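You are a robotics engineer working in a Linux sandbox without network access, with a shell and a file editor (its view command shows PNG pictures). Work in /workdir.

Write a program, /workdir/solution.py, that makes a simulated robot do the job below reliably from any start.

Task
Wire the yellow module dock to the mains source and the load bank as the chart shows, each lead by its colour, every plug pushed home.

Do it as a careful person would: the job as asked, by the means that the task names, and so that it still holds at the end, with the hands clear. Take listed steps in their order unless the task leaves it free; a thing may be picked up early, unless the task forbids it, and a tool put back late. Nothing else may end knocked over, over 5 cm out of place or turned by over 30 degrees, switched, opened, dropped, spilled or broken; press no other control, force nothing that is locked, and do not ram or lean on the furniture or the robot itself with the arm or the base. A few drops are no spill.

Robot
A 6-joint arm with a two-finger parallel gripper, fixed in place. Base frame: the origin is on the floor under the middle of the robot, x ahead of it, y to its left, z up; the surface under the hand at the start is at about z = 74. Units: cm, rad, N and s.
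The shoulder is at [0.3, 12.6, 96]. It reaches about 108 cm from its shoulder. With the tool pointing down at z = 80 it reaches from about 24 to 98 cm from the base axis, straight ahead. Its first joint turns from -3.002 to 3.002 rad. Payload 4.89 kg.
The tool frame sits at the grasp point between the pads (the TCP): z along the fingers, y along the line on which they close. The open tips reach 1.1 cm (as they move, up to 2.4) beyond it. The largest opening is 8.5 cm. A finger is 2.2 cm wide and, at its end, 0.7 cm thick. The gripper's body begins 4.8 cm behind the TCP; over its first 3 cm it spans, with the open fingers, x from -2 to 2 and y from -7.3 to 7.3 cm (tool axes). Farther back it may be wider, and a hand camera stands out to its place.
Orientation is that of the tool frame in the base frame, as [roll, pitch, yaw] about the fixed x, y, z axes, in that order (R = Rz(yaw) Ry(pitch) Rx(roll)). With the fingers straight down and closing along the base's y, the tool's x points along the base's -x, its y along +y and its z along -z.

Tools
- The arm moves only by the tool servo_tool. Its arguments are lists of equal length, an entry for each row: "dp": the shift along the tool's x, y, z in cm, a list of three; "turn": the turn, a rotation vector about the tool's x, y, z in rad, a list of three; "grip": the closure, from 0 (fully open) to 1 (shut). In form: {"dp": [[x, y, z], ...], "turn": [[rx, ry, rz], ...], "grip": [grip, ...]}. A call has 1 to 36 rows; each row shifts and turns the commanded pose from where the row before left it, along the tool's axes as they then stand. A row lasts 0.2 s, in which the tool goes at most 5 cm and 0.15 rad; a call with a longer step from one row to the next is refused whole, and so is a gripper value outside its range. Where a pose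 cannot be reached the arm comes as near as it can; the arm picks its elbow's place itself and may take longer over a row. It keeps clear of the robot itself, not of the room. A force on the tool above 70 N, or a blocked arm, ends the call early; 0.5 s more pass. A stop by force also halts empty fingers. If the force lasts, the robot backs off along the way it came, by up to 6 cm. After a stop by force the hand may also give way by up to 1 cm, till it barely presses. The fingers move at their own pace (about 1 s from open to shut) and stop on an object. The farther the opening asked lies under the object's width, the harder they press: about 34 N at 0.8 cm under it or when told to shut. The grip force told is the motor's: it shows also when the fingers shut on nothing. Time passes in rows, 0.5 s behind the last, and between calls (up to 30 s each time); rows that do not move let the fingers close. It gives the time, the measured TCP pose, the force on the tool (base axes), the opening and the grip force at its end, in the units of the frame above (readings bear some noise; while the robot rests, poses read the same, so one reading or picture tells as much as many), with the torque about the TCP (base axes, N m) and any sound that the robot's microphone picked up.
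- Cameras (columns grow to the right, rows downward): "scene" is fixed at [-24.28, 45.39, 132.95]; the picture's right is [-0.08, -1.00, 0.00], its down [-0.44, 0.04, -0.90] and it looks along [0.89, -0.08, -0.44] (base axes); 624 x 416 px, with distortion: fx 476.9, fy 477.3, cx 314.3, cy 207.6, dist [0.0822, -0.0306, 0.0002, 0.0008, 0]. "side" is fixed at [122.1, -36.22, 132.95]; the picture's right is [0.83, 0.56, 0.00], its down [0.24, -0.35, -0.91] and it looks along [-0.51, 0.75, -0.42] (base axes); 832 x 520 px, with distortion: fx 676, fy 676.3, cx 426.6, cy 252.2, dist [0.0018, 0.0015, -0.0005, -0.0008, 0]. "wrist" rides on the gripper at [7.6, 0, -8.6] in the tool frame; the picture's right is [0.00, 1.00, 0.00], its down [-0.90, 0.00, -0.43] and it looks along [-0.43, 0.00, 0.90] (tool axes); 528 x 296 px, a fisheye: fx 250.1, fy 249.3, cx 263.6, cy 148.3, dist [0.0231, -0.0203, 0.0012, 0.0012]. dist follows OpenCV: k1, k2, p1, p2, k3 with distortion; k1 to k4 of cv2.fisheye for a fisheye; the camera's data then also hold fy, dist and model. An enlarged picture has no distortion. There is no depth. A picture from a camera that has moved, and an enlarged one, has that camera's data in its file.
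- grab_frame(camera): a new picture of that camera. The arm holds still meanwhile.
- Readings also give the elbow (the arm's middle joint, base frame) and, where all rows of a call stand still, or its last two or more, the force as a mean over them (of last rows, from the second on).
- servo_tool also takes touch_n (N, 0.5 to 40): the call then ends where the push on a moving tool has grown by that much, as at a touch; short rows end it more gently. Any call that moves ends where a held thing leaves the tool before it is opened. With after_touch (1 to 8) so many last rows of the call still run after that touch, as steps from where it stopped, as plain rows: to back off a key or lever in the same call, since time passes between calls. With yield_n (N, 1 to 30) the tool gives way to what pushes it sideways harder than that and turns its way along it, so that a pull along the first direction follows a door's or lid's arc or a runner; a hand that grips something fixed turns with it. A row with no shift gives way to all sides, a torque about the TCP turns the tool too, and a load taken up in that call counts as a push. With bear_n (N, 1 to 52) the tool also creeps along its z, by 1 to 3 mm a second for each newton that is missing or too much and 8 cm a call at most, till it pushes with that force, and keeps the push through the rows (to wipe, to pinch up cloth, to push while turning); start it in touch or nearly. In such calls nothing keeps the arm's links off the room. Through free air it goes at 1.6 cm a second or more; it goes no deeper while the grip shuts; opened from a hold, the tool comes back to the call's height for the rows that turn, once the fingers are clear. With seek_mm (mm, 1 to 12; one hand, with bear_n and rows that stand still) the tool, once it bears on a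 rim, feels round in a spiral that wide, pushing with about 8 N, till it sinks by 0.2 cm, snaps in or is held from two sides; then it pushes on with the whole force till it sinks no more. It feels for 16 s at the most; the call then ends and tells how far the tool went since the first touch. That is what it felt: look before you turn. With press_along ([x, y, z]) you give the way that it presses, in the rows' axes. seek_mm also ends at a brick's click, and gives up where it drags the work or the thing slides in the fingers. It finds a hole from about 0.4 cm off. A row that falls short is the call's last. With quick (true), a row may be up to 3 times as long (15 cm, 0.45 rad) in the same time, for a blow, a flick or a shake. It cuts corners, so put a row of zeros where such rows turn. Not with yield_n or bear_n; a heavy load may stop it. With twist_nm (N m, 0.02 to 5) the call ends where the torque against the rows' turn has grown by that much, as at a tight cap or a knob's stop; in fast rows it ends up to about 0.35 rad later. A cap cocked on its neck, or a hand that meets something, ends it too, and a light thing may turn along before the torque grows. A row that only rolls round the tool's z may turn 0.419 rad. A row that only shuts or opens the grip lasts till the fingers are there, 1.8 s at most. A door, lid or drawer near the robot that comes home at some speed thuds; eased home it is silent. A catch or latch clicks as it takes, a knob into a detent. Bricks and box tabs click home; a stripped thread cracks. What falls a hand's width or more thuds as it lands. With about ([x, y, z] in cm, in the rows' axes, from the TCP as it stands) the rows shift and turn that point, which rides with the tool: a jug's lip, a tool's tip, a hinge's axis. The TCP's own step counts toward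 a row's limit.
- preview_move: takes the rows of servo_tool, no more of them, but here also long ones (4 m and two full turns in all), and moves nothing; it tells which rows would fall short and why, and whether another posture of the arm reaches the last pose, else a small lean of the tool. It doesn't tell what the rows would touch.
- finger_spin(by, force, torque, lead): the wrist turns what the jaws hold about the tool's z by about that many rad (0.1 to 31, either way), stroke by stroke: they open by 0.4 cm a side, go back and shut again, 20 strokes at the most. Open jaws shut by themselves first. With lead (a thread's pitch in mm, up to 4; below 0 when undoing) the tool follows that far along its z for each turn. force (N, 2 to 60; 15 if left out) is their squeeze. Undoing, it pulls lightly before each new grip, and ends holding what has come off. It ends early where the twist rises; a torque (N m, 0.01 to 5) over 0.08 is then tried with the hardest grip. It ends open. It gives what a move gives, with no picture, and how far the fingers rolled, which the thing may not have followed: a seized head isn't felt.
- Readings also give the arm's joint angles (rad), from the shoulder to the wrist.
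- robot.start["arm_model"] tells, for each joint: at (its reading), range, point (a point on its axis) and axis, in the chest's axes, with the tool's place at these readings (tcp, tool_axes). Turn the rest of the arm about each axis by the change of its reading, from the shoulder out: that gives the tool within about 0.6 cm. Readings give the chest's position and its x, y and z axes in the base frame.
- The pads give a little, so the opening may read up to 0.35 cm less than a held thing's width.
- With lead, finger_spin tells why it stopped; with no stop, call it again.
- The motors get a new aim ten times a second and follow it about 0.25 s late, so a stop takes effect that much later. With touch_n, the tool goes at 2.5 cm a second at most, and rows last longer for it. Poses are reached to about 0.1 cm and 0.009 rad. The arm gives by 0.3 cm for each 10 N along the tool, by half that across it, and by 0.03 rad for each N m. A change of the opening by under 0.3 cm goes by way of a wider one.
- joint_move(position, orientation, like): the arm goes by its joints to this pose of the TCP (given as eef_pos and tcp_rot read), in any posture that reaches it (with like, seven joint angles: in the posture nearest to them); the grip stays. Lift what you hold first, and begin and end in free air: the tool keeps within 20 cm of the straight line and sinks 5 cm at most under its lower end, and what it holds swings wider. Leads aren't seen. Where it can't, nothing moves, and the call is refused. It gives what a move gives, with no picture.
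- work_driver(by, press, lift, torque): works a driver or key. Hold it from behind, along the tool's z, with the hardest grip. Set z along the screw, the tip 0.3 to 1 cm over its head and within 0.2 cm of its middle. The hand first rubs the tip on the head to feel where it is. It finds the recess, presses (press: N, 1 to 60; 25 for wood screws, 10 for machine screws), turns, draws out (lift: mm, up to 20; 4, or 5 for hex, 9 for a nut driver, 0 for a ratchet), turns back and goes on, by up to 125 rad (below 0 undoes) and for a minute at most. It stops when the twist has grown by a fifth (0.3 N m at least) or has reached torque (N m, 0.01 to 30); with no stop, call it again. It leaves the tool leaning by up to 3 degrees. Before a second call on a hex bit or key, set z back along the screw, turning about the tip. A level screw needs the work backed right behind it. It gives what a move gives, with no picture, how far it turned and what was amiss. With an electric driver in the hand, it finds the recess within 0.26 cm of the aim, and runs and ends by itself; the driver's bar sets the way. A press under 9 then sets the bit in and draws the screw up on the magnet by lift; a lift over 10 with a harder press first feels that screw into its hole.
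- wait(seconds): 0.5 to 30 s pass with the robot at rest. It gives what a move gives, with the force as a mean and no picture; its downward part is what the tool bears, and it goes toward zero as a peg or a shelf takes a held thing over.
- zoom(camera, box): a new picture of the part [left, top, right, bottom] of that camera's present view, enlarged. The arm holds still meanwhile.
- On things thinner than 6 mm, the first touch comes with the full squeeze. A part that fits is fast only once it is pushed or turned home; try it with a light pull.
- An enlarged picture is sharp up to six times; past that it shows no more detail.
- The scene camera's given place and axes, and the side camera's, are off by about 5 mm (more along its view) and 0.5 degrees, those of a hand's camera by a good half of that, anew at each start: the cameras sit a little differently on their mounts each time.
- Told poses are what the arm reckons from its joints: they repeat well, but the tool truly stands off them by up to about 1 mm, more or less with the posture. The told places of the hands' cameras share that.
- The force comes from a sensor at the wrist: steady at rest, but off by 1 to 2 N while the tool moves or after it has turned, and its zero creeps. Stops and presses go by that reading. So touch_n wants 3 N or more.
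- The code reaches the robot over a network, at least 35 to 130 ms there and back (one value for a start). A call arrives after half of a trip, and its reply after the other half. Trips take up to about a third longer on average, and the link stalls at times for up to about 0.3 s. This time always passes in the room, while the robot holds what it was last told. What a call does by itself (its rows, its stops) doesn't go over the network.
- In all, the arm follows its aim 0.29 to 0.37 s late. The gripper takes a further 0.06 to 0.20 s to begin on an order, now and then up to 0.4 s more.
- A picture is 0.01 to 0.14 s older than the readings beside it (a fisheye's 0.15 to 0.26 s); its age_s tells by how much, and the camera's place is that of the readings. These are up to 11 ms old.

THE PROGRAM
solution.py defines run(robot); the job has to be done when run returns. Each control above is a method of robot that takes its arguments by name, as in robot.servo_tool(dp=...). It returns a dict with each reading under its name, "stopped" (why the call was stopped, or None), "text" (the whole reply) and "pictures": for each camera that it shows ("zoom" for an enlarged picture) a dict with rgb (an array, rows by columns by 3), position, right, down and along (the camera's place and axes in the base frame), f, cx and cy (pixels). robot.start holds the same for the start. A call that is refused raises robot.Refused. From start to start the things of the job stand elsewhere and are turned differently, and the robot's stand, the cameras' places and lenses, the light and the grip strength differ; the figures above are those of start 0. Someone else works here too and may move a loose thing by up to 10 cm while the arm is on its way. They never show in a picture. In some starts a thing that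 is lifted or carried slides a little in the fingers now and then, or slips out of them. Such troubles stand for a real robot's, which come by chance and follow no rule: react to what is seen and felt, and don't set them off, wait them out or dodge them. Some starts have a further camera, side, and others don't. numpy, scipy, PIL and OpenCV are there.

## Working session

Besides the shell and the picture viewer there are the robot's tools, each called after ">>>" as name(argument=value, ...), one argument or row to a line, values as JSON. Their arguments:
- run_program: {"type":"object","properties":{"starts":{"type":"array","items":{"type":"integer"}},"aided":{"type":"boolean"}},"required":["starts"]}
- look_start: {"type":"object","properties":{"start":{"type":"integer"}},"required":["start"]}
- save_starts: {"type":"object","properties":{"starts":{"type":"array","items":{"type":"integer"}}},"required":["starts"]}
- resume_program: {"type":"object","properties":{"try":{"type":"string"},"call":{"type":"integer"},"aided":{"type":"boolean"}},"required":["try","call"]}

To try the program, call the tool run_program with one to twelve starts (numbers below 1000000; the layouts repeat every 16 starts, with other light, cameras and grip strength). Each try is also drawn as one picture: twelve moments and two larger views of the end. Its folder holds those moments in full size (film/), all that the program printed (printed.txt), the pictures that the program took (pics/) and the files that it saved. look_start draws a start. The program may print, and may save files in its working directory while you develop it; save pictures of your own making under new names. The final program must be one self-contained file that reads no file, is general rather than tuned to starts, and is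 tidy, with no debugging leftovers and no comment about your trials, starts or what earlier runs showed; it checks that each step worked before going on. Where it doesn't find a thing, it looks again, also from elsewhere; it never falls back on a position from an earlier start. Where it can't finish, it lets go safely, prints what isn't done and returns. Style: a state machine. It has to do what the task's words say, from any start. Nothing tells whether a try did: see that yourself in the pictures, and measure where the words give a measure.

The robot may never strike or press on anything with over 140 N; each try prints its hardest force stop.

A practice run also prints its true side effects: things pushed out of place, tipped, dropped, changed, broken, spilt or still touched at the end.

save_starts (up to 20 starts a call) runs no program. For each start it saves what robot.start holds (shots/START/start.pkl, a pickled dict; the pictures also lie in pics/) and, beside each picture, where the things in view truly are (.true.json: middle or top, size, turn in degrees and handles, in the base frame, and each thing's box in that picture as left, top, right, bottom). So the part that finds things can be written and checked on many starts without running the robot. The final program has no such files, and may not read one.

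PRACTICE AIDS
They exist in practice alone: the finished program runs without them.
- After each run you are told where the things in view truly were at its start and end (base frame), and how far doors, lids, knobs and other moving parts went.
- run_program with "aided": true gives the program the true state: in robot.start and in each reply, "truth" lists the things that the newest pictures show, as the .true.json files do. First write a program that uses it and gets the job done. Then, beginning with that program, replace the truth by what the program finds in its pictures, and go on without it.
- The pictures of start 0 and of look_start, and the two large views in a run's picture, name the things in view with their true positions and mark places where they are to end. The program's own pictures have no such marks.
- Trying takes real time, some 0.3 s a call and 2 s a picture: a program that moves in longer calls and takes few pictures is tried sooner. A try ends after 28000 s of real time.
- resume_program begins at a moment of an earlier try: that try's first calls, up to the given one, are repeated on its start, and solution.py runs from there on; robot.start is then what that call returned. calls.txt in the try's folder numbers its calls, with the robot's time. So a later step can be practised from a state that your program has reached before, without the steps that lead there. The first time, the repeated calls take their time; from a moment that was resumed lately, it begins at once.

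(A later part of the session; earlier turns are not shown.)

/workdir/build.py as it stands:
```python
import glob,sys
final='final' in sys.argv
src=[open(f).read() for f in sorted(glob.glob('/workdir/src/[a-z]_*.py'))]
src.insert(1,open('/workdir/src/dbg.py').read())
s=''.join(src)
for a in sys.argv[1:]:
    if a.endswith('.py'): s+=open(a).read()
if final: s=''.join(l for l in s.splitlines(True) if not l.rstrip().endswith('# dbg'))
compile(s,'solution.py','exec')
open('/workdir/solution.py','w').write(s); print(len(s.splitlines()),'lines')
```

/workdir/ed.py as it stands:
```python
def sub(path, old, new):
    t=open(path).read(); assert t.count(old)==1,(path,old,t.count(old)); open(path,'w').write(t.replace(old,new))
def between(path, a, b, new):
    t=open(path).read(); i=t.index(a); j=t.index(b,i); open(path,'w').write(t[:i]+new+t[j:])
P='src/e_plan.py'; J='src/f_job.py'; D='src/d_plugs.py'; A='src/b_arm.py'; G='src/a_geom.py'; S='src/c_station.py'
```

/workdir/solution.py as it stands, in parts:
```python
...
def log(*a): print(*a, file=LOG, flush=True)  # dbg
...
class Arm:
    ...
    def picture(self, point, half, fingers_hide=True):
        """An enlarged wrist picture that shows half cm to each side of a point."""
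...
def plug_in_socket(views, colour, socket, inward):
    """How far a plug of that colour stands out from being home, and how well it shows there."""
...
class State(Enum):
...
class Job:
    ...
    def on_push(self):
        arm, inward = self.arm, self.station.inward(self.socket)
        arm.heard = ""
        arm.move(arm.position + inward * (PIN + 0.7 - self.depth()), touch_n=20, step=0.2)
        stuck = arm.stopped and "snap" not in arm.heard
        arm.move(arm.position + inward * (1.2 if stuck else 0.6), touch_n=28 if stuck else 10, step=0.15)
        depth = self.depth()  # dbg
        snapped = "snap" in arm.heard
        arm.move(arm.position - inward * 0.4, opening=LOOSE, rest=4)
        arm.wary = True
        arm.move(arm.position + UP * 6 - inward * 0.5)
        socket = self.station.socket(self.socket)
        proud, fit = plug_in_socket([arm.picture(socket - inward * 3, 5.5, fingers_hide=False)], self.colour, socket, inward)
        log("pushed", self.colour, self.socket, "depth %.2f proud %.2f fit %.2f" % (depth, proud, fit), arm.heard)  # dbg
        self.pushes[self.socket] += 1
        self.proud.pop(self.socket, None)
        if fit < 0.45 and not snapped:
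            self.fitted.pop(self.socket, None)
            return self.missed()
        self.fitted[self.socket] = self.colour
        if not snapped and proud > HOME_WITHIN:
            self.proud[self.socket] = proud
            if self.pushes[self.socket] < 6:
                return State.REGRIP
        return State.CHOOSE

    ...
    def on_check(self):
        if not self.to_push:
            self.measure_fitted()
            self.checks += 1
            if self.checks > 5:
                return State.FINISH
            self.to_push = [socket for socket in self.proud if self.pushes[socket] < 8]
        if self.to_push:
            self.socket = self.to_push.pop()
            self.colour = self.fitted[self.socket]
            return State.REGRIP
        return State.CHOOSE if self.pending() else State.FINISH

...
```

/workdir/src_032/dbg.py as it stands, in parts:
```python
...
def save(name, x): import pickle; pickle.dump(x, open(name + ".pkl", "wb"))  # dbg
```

```bash
cd /workdir; python3 summ.py 040 | cut -c1-250 | grep -v " REG" | head -50; grep -h " closed " runs/040_start*/log.txt | sed -e 's/.*closed//' | awk '{print}' | sed -e 's/snap\|thud//g' | awk -F'[][]' '{split($2,a," "); split($4,f," "); F=sqrt(f[1]^2+f[2]^2+f[3]^2); d=sqrt(a[1]^2+a[2]^2+a[3]^2); if (F>5||d>0.3) print}' | head -30; grep -c " closed " runs/040_start*/log.txt; grep -n "held thing left" runs/040_start*/log.txt | cut -c1-200
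```

```text
# 040_start50 All ten plugs are home.
Times that a lead slipped out of the fingers: 1 | cycles 23
 1 yellow (source, U) INS>GRA>SET [-11.32 -2.23 0.69] [0.96 0.28 0.01] 1.00 plug [-0.05 -0.01 0.46] o3.4 t0.45 c3.67  |hov fit 1.00 |  |  |  
 6 red (dock, W) INS>GRA>SET [-8.97 -7.08 0.71] [0.95 0.32 0.02] 0.92 firm [-0.16 -0. 0.32] o4.0 t0.30 c1.49 ('dock', 'U') |hov fit 1.00 |  |  |  
 8 red (dock, W) INS>GRA>CAR>SET [ -6.91 -19.75 0.7 ] [ 0.99 -0.12 0.02] 0.90 firm [-0.9 0. 0.42] o3.2 t0.00 c1.38  |hov fit 0.94 | [ 0.9 0.22 0. 0.39 -0.13] fit 0.60 [ 0.97 0.22 0. 0.39 -0.14] fit 0.59 [ 0.93 0.25 0. 0.39 -0.14] fit 0.62 |  |  
 14 blue (dock, -) CHE>REG>PUS  |hov  |  |  | depth 2.00 proud 0.06 fit 1.00  
 15 red (source, W) CHE>REG>PUS  |hov  |  |  | depth 2.22 proud 0.07 fit 1.00  
 16 green (source, V) CHE>REG>PUS  |hov  |  |  | depth 1.98 proud 0.06 fit 1.00  
 17 yellow (source, U) CHE>REG>PUS  |hov  |  |  | depth 2.49 proud 0.04 fit 1.00  
 18 red (dock, W) CHE>REG>PUS  |hov  |  |  | depth 2.09 proud 0.04 fit 1.00  
 19 green (dock, V) CHE>REG>PUS  |hov  |  |  | depth 1.95 proud 0.02 fit 0.68  
 20 yellow (dock, U) CHE>REG>PUS  |hov  |  |  | depth 2.45 proud 0.02 fit 1.00  
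 21 blue (dock, -) CHE>REG>PUS  |hov  |  |  | depth 2.06 proud -0.01 fit 1.00  
 22 brown (dock, +) CHE>REG>PUS  |hov  |  |  | depth 2.04 proud 0.05 fit 1.00  
 23 brown (load, +) CHE>REG>PUS  |hov  |  |  | depth 2.06 proud 0.13 fit 1.00  
# 040_start66 All ten plugs are home. | cycles 21
 1 red (source, W) INS>GRA>CAR>ENT>PUS [-1.17 -8.09 0.72] [ 0.98 -0.2 0. ] 1.00 firm [-0.99 0.06 0. ] o3.2 t0.00 c0.17  |hov fit 1.00 | [ 0.54 0.02 0. -0.16 0.01] fit 0.64 [ 0.52 0.05 -0. -0.06 0.01] fit 0.56 [ 0.59 0.05 0.01 -0.03 0.01] fit 0.76 | 0
 3 green (source, V) INS>GRA>CAR>ENT>PUS [-18.93 -20.49 0.74] [ 0.9 -0.43 -0. ] 1.00 firm [-1.23 0. 0.2 ] o2.3 t0.00 c0.27  |hov fit 1.00 | [0.48 0.06 0.01 0.18 0.02] fit 0.91 | -0.22 1.18 | depth 2.03 proud 0.04 fit 1.00 snap 
 4 red (dock, W) INS>GRA [-2.74 -3.16 0.68] [0.93 0.37 0.01] 0.99 firm [ 0.34 -0.01 0.31] o5.8 t0.75 c2.11  |hov fit 1.00 |  |  |  
 12 blue (dock, -) CHE>REG>PUS  |hov  |  |  | depth 1.97 proud 0.03 fit 1.00  
 13 red (source, W) CHE>REG>PUS  |hov  |  |  | depth 1.97 proud 0.08 fit 1.00  
 14 green (source, V) CHE>REG>PUS  |hov  |  |  | depth 1.89 proud 0.08 fit 1.00  
 15 yellow (source, U) CHE>REG>PUS  |hov  |  |  | depth 2.41 proud 0.03 fit 1.00  
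 16 red (dock, W) CHE>REG>PUS  |hov  |  |  | depth 1.98 proud 0.08 fit 1.00  
 17 green (dock, V) CHE>REG>PUS>REG>PUS>REG>CAR>ENT>PUS  |hov  | [1.04 0.08 0. 0.17 0. ] fit 0.89 | -0.22 1.21 | depth 2.15 proud 0.24 fit 0.75  ; depth 2.09 proud 0.75 fit 0.70  ; depth 1.99 proud 0.15 fit 0.68 snap 
 18 yellow (dock, U) CHE>REG>PUS  |hov  |  |  | depth 1.99 proud 0.04 fit 1.00  
 19 blue (dock, -) CHE>REG>PUS  |hov  |  |  | depth 2.14 proud 0.04 fit 1.00  
 20 brown (dock, +) CHE>REG>PUS  |hov  |  |  | depth 2.02 proud 0.02 fit 1.00  
 21 brown (load, +) CHE>REG>PUS  |hov  |  |  | depth 2.03 proud 0.03 fit 1.00  
# 040_start71 All ten plugs are home.
Times that a lead slipped out of the fingers: 3 | cycles 23
 2 yellow (dock, U) INS>GRA>CAR>ENT>PUS [-6.52 -8.44 0.86] [0.62 0.79 0.02] 1.00 firm [0.12 0. 0.22] o3.2 t0.00 c0.00  |hov fit 1.00 | [ 0.41 -0.08 0.01 0.19 0.01] fit 0.93 | -0.15 1.07 | depth 1.87 proud 0.07 fit 0.73 snap 
 5 green (source, V) INS>GRA>CAR [ -9.91 -20.97 0.76] [ 0.99 -0.15 0.01] 1.00 firm [-0.94 0.06 0.11] o3.2 t0.00 c1.16  |hov fit 1.00 |  |  |  
 6 green (source, V) INS>GRA>SET [-10.51 -25.24 0.79] [ 0.99 -0.14 0.01] 0.96 cable [ 2.26 0. -0. ] o2.2 t0.00 c3.20  |hov  |  |  |  
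 7 green (source, V) INS>GRA>CAR>ENT>PUS [-14.19 -24.3 0.76] [0.99 0.14 0.01] 1.00 firm [-0.65 0.06 0.11] o2.3 t0.00 c0.64  |hov fit 0.99 | [ 0.81 -0.13 0.01 0.08 0.01] fit 0.90 | -0.10 1.12 | depth 2.00 proud 0.02 fit 1.00 snap 
 10 brown (dock, +) INS>GRA>CAR [11.95 -8.74 0.83] [-0.82 0.57 0.01] 1.00 firm [1.74 0. 0.21] o3.2 t0.00 c0.00  |hov fit 1.00 |  |  |  
 12 blue (load, -) INS>GRA>CAR>ENT>PUS>REG>PUS>REG>PUS>REG>CAR>ENT>PUS [ 13.71 -20.17 0.8 ] [-0.9 -0.44 0. ] 0.95 firm [ 2.8 -0.06 0. ] o3.2 t0.00 c0.78  |hov fit 0.91 | [ 0.17 -0.1 0.01 -0.03 -0. ] fit 0.71 [ 0.15 -0.15 0.01 -0.03 -0. ] fit 0.81 [ 0
 13 blue (dock, -) INS>GRA>CAR [ 18.19 -17.05 0.85] [-0.71 -0.7 0.01] 1.00 firm [ 2.38 -0.06 0.1 ] o5.8 t-0.75 c1.82  |hov fit 1.00 |  |  |  
 14 blue (dock, -) INS>GRA>CAR>ENT>PUS [ 16.37 -17.13 0.86] [-0.78 -0.62 0. ] 1.00 firm [3.03 0.06 0. ] o3.2 t0.00 c1.12  |hov fit 1.00 | [ 0.46 -0.1 0.01 -0.02 -0. ] fit 0.89 | -0.14 1.10 | depth 1.99 proud 0.01 fit 1.00 snap 
 15 blue (dock, -) CHE>REG>PUS  |hov  |  |  | depth 1.91 proud 0.00 fit 1.00  
 16 red (source, W) CHE>REG>PUS  |hov  |  |  | depth 1.92 proud 0.02 fit 1.00  
 17 green (source, V) CHE>REG>PUS  |hov  |  |  | depth 1.91 proud 0.08 fit 1.00  
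 18 yellow (source, U) CHE>REG>PUS  |hov  |  |  | depth 2.02 proud 0.02 fit 1.00  
 19 red (dock, W) CHE>REG>PUS  |hov  |  |  | depth 1.95 proud 0.01 fit 1.00  
 20 green (dock, V) CHE>REG>PUS  |hov  |  |  | depth 1.94 proud 0.12 fit 0.74  
 21 yellow (dock, U) CHE>REG>PUS  |hov  |  |  | depth 2.03 proud 0.00 fit 1.00  
 22 blue (dock, -) CHE>REG>PUS  |hov  |  |  | depth 2.00 proud -0.02 fit 1.00  
 23 brown (dock, +) CHE>REG>PUS  |hov  |  |  | depth 1.97 proud -0.01 fit 1.00  
 [-0.04  0.03  0.36] F [-0.88  2.12  5.69] w 1.43  
 [-0.11  0.12  1.06] F [-2.22 -0.82  7.72] w 0.4  
 [ 0.09 -0.01  0.39] F [-0.28 -0.52  3.8 ] w 1.52  
runs/040_start50/log.txt:23
runs/040_start66/log.txt:23
runs/040_start71/log.txt:26
runs/040_start50/log.txt:375:move 660.8 [44.47 43.7  91.12] [-0.6   0.    0.39] err [ 5.71 -6.04  0.01] F [0.  0.5 0.9] w 0.0 snapthud stopped in row 11: the held thing left the tool; t
runs/040_start71/log.txt:250:move 403.8 [35.43 56.52 88.34] [ 0.78  0.   -0.35] err [ 11.49 -20.38   0.73] F [ 0.   0.3 -0.5] w 0.0 snapthud stopped in row 8: the held thing left the tool; th
runs/040_start71/log.txt:455:move 748.4 [63.26 27.81 93.13] [ 0.78  0.   -0.25] err [ 6.87 -0.76 -1.63] F [ 0.5  1.8 -0.1] w 0.0 snapthud stopped in row 13: the held thing left the tool; t
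runs/040_start71/log.txt:625:move 1041.4 [67.32 24.09 93.24] [ 0.78  0.   -0.35] err [ 3.87 -6.31 -9.45] F [ 0.2  0.2 -0.2] w 0.0 snap stopped in row 5: the held thing left the tool; th
```

```bash
cd /workdir && grep -n "^check ('dock', 'V')\|^pushed green ('dock'" runs/040_start66/log.txt; n=$(grep -n "^pushed blue ('load'" runs/040_start71/log.txt | head -1 | cut -d: -f1); sed -n "$((n-14)),$((n+42))p" runs/040_start71/log.txt | cut -c1-175; n=$(grep -n "^pushed green ('dock'" runs/040_start66/log.txt | sed -n 2p | cut -d: -f1); sed -n "$((n-10)),$((n+12))p" runs/040_start66/log.txt | cut -c1-175
```

```text
361:pushed green ('dock', 'V') depth 1.87 proud 0.05 fit 0.99 snap
570:check ('dock', 'V') proud 0.05 fit 1.00
647:pushed green ('dock', 'V') depth 1.98 proud 0.08 fit 1.00 
784:check ('dock', 'V') proud 0.05 fit 1.00
picture 108
held [ 0.09  0.    0.   -0.    0.  ] -> [ 0.15 -0.15  0.01 -0.03 -0.  ] fit 0.81
-- ENTER blue ('load', '-')
move 880.1 [85.13 18.08 84.66] [ 0.78  0.   -0.03] err [-0.02 -0.03  0.04] F [-0.3  0.1  0.8] w 1.48 snap 
move 882.3 [86.76 19.7  83.66] [ 0.78  0.   -0.03] err [-0.05 -0.01 -0.01] F [-1.25  0.52  0.2 ] w 1.48 snap 
move 883.6 [86.9  19.84 83.66] [ 0.78  0.   -0.03] err [0.07 0.01 0.01] F [-1.05  0.39 -0.18] w 1.48 snap 
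move 886.4 [88.11 21.04 83.66] [ 0.78  0.   -0.03] err [-0.04 -0.06  0.1 ] F [-3.5 -2.1  3.9] w 1.48 snap 
poke (0, 0) depth 1.14
-- PUSH blue ('load', '-')
move 888.3 [89.18 22.08 83.76] [ 0.78  0.   -0.03] err [-0.85 -0.84  0.02] F [-2.7 -2.6  2.3] w 1.48  stopped in row 7: the force on the tool changed by
move 890.6 [89.18 22.09 83.78] [ 0.78  0.   -0.04] err [-0.8  -0.86 -0.06] F [-8.2 -3.7  1.7] w 1.48  stopped in row 9: the force on the tool changed by
move 892.4 [88.1  20.95 83.72] [ 0.78  0.01 -0.06] err [ 0.13  0.12 -0.06] F [0.49 0.   0.04] w 2.99  
move 895.9 [87.88 20.72 89.66] [ 0.78  0.01 -0.06] err [0. 0. 0.] F [-0.57 -0.21 -0.18] w 2.99  
picture 109
pushed blue ('load', '-') depth 1.48 proud 0.49 fit 1.00 
-- REGRIP blue ('load', '-')
move 903.5 [ 83.99  19.8  105.01] [ 0.78  0.01 -0.06] err [ 0.04  0.05 -0.02] F [-0.02  0.15 -0.3 ] w 2.99  
move 906.1 [87.88 20.61 87.55] [0.78 0.   0.2 ] err [-0.05 -0.1   0.01] F [ 0.8   0.5  -0.06] w 2.99  
move 908.8 [87.88 20.61 83.55] [0.78 0.   0.2 ] err [-0.02  0.13  0.  ] F [-0.32  0.29  0.11] w 2.99  
move 911.6 [87.88 20.61 83.55] [0.78 0.   0.2 ] closed [-0.04  0.14 -0.01] F [-0.29  0.41  0.15] w 1.48  
-- PUSH blue ('load', '-')
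move 913.3 [88.64 21.55 83.54] [0.78 0.   0.2 ] err [-0.74 -0.77  0.03] F [-3.2 -1.   0.2] w 1.48  stopped in row 6: the force on the tool changed by
move 915.6 [88.75 21.63 83.57] [0.78 0.   0.19] err [-0.76 -0.81  0.06] F [-6.  -3.2  1.2] w 1.48  stopped in row 9: the force on the tool changed by
move 917.3 [87.71 20.54 83.63] [0.79 0.01 0.18] err [ 0.13  0.09 -0.05] F [ 0.83 -0.45 -0.3 ] w 2.92  
move 920.9 [87.49 20.28 89.58] [0.79 0.01 0.18] err [-0.1  -0.05 -0.06] F [-1.03  0.33  0.22] w 2.92  
picture 110
pushed blue ('load', '-') depth 1.70 proud 0.45 fit 1.00 
-- REGRIP blue ('load', '-')
move 928.4 [ 87.39  20.23 105.01] [0.79 0.01 0.18] err [-0.02 -0.01  0.04] F [0.18 0.08 0.39] w 2.92  
move 930.9 [87.91 20.64 87.55] [0.78 0.   0.2 ] err [ 0.05  0.01 -0.02] F [ 0.58 -0.17  0.38] w 2.92  
move 933.7 [87.91 20.64 83.55] [0.78 0.   0.2 ] err [-0.06  0.06 -0.01] F [ 0.05 -0.38 -0.02] w 2.92  
move 936.2 [87.91 20.64 83.55] [0.78 0.   0.2 ] closed [-0.08  0.06 -0.01] F [-0.3   0.13  0.05] w 1.44  
-- PUSH blue ('load', '-')
move 937.9 [88.66 21.52 83.54] [0.78 0.   0.2 ] err [-0.76 -0.77  0.02] F [-3.  -1.4  1.1] w 1.44  stopped in row 6: the force on the tool changed by
move 940.1 [88.75 21.6  83.56] [0.79 0.   0.2 ] err [-0.79 -0.84  0.01] F [-5.7 -1.9  1.8] w 1.44  stopped in row 8: the force on the tool changed by
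move 941.8 [87.68 20.48 83.57] [0.79 0.01 0.18] err [ 0.08  0.13 -0.09] F [ 0.41  0.38 -0.39] w 2.92  
move 945.4 [87.41 20.26 89.48] [0.79 0.01 0.18] err [-0.04 -0.05  0.01] F [-0.32 -0.45 -0.14] w 2.92  
picture 111
pushed blue ('load', '-') depth 1.64 proud 0.43 fit 1.00 
-- REGRIP blue ('load', '-')
move 952.8 [ 87.37  20.21 105.01] [0.79 0.01 0.18] err [ 0.04  0.03 -0.01] F [ 0.08  0.6  -0.32] w 2.92  
move 955.4 [87.93 20.66 87.55] [0.78 0.   0.2 ] err [-0.09 -0.04  0.02] F [0.29 0.74 0.1 ] w 2.92  
move 958.1 [87.93 20.66 83.55] [0.78 0.   0.2 ] err [-0.01 -0.02 -0.01] F [ 0.06  0.02 -0.2 ] w 2.92  
move 960.6 [87.93 20.66 83.55] [0.78 0.   0.2 ] closed [-0.07  0.02  0.01] F [-2.59  0.57  0.21] w 1.44  
move 963.8 [84.31 17.15 83.56] [0.79 0.01 0.19] err [ 0.13 -0.04 -0.04] F [ 0.16  0.39 -0.4 ] w 1.44  
-- CARRY blue ('load', '-')
move 967.3 [79.18 11.96 88.44] [ 0.78  0.   -0.25] err [-0.04  0.    0.06] F [-0.16  0.2  -0.39] w 1.44  
picture 112
held [0.51 0.   0.   0.2  0.  ] -> [ 0.42 -0.14  0.01  0.16 -0.  ] fit 0.93
-- ENTER blue ('load', '-')
move 969.2 [84.71 17.65 84.57] [0.78 0.   0.16] err [-0.02 -0.07 -0.02] F [-0.4 -0.6 -0.5] w 1.44  
move 971.4 [86.34 19.27 83.57] [0.78 0.   0.16] err [-0.02  0.05 -0.04] F [-0.1  -0.24 -0.13] w 1.44  
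move 972.7 [86.48 19.41 83.57] [0.78 0.   0.16] err [ 0.02 -0.04 -0.02] F [0.09 0.23 0.28] w 1.44  
move 975.5 [87.68 20.61 83.57] [0.78 0.   0.16] err [-0.03 -0.08  0.14] F [-3.7 -5.   2.3] w 1.44  
poke (0, 0) depth 1.12
-- PUSH blue ('load', '-')
move 977.9 [88.77 21.64 83.71] [0.78 0.   0.16] err [-0.59 -0.58 -0.02] F [-1.1 -1.3  1.4] w 1.44 snap stopped in row 9: the force on the tool changed by
move 969.8 [ 63.63  46.32 105.18] [0.78 0.   0.19] err [-0.04 -0.03  0.05] F [-0.16  0.08  0.1 ] w 2.97  
move 972.1 [59.44 49.91 92.3 ] [0.78 0.   0.2 ] err [ 0.01  0.01 -0.02] F [-0.15  0.28  0.31] w 2.97  
move 974.8 [59.44 49.91 88.3 ] [0.78 0.   0.2 ] err [ 0.04 -0.04  0.04] F [-0.07 -0.52  0.03] w 2.97  
move 977.5 [59.44 49.91 88.3 ] [0.78 0.   0.2 ] closed [ 0.02 -0.03  0.05] F [-0.1   0.24 -0.02] w 1.47  
-- PUSH green ('dock', 'V')
move 979.1 [59.99 50.41 88.35] [0.78 0.   0.21] err [-0.52 -0.51  0.02] F [ 0.2 -0.1  0.2] w 1.47  stopped in row 5: the force on the tool changed by
move 981.0 [60.32 50.75 88.37] [0.78 0.   0.2 ] err [-0.82 -0.83 -0.03] F [-3.1 -1.   0.2] w 1.47  stopped in row 7: the force on the tool changed by
move 982.7 [59.22 49.64 88.34] [0.78 0.01 0.19] err [ 0.03  0.09 -0.05] F [ 0.1   0.59 -0.2 ] w 2.93  
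move 986.2 [58.9  49.38 94.29] [0.78 0.01 0.19] err [-0.06  0.02  0.02] F [-0.23 -0.63 -0.46] w 2.93  
picture 123
pushed green ('dock', 'V') depth 1.98 proud 0.08 fit 1.00 
===== CHOOSE green ('dock', 'V')
-- CHECK green ('dock', 'V')
-- REGRIP yellow ('dock', 'U')
move 991.7 [ 58.84  49.4  105.18] [0.78 0.01 0.19] err [ 0.03 -0.07 -0.02] F [ 0.11  0.14 -0.16] w 2.97  
move 994.0 [55.5  53.75 92.3 ] [0.78 0.   0.2 ] err [0.02 0.02 0.  ] F [0.31 0.15 0.01] w 2.93  
move 996.7 [55.5  53.75 88.3 ] [0.78 0.   0.2 ] err [ 0.04 -0.02  0.08] F [ 0.05 -0.18  0.37] w 2.93  
move 999.0 [55.5  53.75 88.3 ] [0.78 0.   0.2 ] closed [ 0.04 -0.02  0.08] F [ 0.   -0.09 -0.07] w 1.43  
-- PUSH yellow ('dock', 'U')
move 1000.9 [56.12 54.31 88.38] [ 0.78 -0.    0.21] err [-0.52 -0.47  0.01] F [-0.2  0.1  1.8] w 1.43  stopped in row 6: the force on the tool changed by
move 1003.3 [56.45 54.69 88.39] [ 0.78 -0.    0.19] err [-0.72 -0.7  -0.08] F [ 0.5  0.2 -0.3] w 1.43  stopped in row 8: the force on the tool changed by
move 1005.0 [55.45 53.71 88.31] [ 0.78 -0.    0.17] err [0.03 0.02 0.06] F [ 0.38 -0.06 -0.13] w 2.97  
move 1008.4 [55.13 53.38 94.37] [ 0.78 -0.    0.17] err [-0.03 -0.03 -0.01] F [-0.1  -0.06 -0.02] w 2.97  
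```

```bash
cd /workdir && grep -n -B1 "^pushed yellow ('dock'" runs/040_start66/log.txt | cut -c1-100; python3 - <<'E'
from PIL import Image
import glob
a=sorted(glob.glob('/workdir/runs/040_start71/pics/*zoom.png')); b=sorted(glob.glob('/workdir/runs/040_start66/pics/*zoom.png'))
fs=[a[108],a[109],a[111],b[124],b[125],b[127]]
m=Image.new('RGB',(1440,960))
for k,f in enumerate(fs): m.paste(Image.open(f).convert('RGB').resize((480,480)),((k%3)*480,(k//3)*480))
m.save('/workdir/pics/stuck.png')
E
```

```text
316-picture 61
317:pushed yellow ('dock', 'U') depth 1.88 proud 0.17 fit 0.83 snap
--
660-picture 124
661:pushed yellow ('dock', 'U') depth 2.15 proud 0.24 fit 0.75 
--
672-picture 125
673:pushed yellow ('dock', 'U') depth 2.09 proud 0.75 fit 0.70 
--
700-picture 127
701:pushed yellow ('dock', 'U') depth 1.99 proud 0.15 fit 0.68 snap
```

View /workdir/pics/stuck.png

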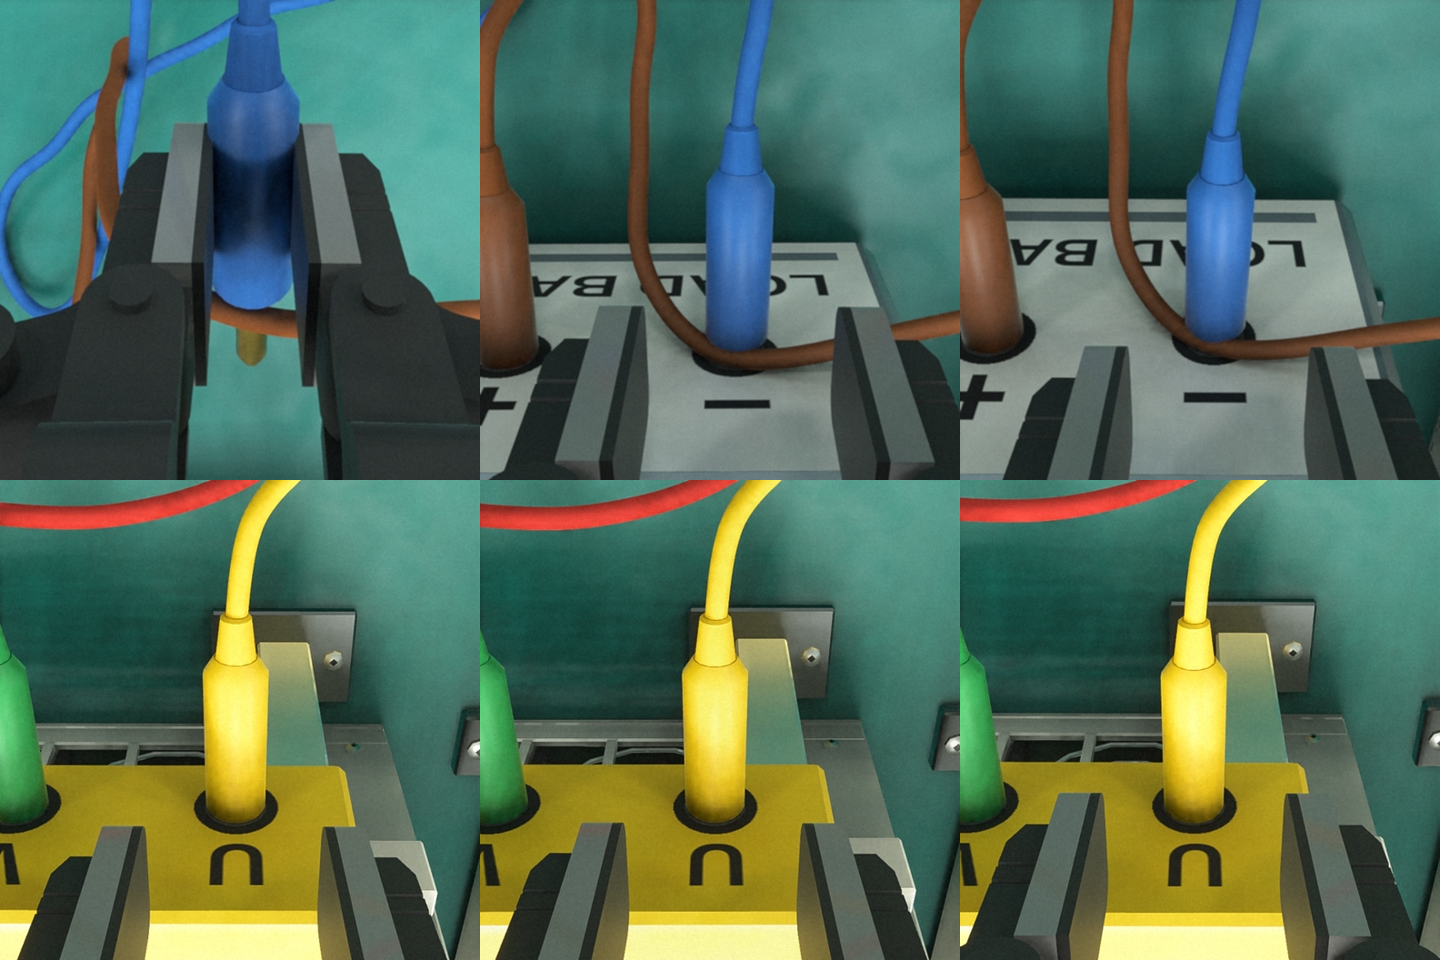

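```bash
cd /workdir && python3 - <<'E'
from ed import *
between(J,'''        socket = self.station.socket(self.socket)
        proud, fit = plug_in_socket([arm''','''        if fit < 0.45 and not snapped''','''        self.pushes[self.socket] += 1
        self.proud.pop(self.socket, None)
        if self.checks and self.socket in self.fitted:
            return State.CHECK
        socket = self.station.socket(self.socket)
        proud, fit = plug_in_socket([arm.picture(socket - inward * 3, 5.5, fingers_hide=False)], self.colour, socket, inward)
        log("pushed", self.colour, self.socket, "depth %.2f proud %.2f fit %.2f" % (depth, proud, fit), arm.heard)  # dbg
''')
sub(J,'if self.checks > 5:','if self.checks > 6:')
E
python3 build.py final; sed -n '/def on_push/,/^def run/p' solution.py; sed -n '/def release/,/def picture/p' solution.py; cp -r src src_041; cp solution.py solution_final_b.py
```

```text
1593 lines
    def on_push(self):
        arm, inward = self.arm, self.station.inward(self.socket)
        arm.heard = ""
        arm.move(arm.position + inward * (PIN + 0.7 - self.depth()), touch_n=20, step=0.2)
        stuck = arm.stopped and "snap" not in arm.heard
        arm.move(arm.position + inward * (1.2 if stuck else 0.6), touch_n=28 if stuck else 10, step=0.15)
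        snapped = "snap" in arm.heard
        arm.move(arm.position - inward * 0.4, opening=LOOSE, rest=4)
        arm.wary = True
        arm.move(arm.position + UP * 6 - inward * 0.5)
        self.pushes[self.socket] += 1
        self.proud.pop(self.socket, None)
        if self.checks and self.socket in self.fitted:
            return State.CHECK
        socket = self.station.socket(self.socket)
        proud, fit = plug_in_socket([arm.picture(socket - inward * 3, 5.5, fingers_hide=False)], self.colour, socket, inward)
        if fit < 0.45 and not snapped:
            self.fitted.pop(self.socket, None)
            return self.missed()
        self.fitted[self.socket] = self.colour
        if not snapped and proud > HOME_WITHIN:
            self.proud[self.socket] = proud
            if self.pushes[self.socket] < 6:
                return State.REGRIP
        return State.CHOOSE

    def on_regrip(self):
        arm = self.arm
        self.held = Plug(np.array([-0.5, 0.0, TIPS - 0.5]), direction(np.pi, 0.2), 1.0)
        self.choose_roll()
        position, angles = self.socket_pose(PIN - self.proud[self.socket])
        self.travel(position + UP * 4, angles, LOOSE)
        arm.move(position, angles, touch_n=6, step=0.8)
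        arm.close()
        if not self.holding():
            self.pushes[self.socket] += 1
            self.back_out(LOOSE, 8.0)
            return State.CHOOSE
        if self.pushes[self.socket] % 3 or self.proud[self.socket] < 0.4:
            return State.PUSH
        # Pushing has not helped, so something is in the way: draw the plug out and begin anew.
        inward = self.station.inward(self.socket)
        arm.move(arm.position - inward * 5, touch_n=25, step=0.5)
        del self.fitted[self.socket], self.proud[self.socket]
        self.plug = Plug(self.station.socket(self.socket) * [1, 1, 0] - inward * 20 + UP * (self.station.bench + BODY_RADIUS), inward, 1.0)
        self.grasp, self.make_room_for = Grasp(self.plug.middle, angles, LOOSE, 0.0, "firm", 0.0), None
        return State.CARRY

    # ------------------------------------------------------------ ending

    def measure_fitted(self):
        """See whether each fitted plug is still in its socket, and how far it stands out."""
        station = self.station
        for row, labels in [("load", "-+"), ("dock", "+-"), ("dock", "UVW"), ("source", "UVW")]:
            sockets = [(row, label) for label in labels if (row, label) in self.fitted]
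            if not sockets:
                continue
            middle = np.mean([station.socket(socket) - station.inward(socket) * 3 for socket in sockets], 0)
            views = self.look_around(middle, 9.5, 27)
            for socket in sockets if views else ():
                proud, fit = plug_in_socket(views, self.fitted[socket], station.socket(socket), station.inward(socket))
                self.proud.pop(socket, None)
                if fit < 0.4:
                    del self.fitted[socket]
                elif proud > (DOUBTFUL if self.pushes[socket] < 2 else HOME_WITHIN):
                    self.proud[socket] = proud

    def on_check(self):
        if not self.to_push:
            self.measure_fitted()
            self.checks += 1
            if self.checks > 6:
                return State.FINISH
            self.to_push = [socket for socket in self.proud if self.pushes[socket] < 8]
        if self.to_push:
            self.socket = self.to_push.pop()
            self.colour = self.fitted[self.socket]
            return State.REGRIP
        return State.CHOOSE if self.pending() else State.FINISH

    def faults(self):
        return [f"the {colour} plug is not {'home ' if socket in self.fitted else ''}in {' '.join(socket)}"
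                for colour, sockets in WIRING.items() for socket in sockets
                if socket not in self.fitted or socket in self.proud]

    def on_finish(self):
        if self.station is None:
            print("Not done: the yellow dock was not found, so no lead is wired.")
            return
        self.travel(self.station.place([0, -20, 36]), [self.station.heading, 0, 0], WIDEST)
        print("Not done: " + "; ".join(self.faults()) + "." if self.faults() else "All ten plugs are home.")
        if self.arm.slips:
            print("Times that a lead slipped out of the fingers:", self.arm.slips)


def run(robot):
    def release(self, opening):
        self.follow([], opening=opening, rest=3)

    def close(self):
        """Shut the fingers in small steps and give way, lest they strike what they ride up on."""
        grips = np.linspace(1 - self.opening / WIDEST, 1, int(self.opening / CLOSING_STEP) + 1)[1:].tolist()
        still = [[0.0, 0.0, 0.0]] * len(grips)
        self.opening = 0.0
        self.read(self.robot.servo_tool(dp=still, turn=still, grip=grips, yield_n=15))
        self.aim_here()

    def picture(self, point, half, fingers_hide=True):
```

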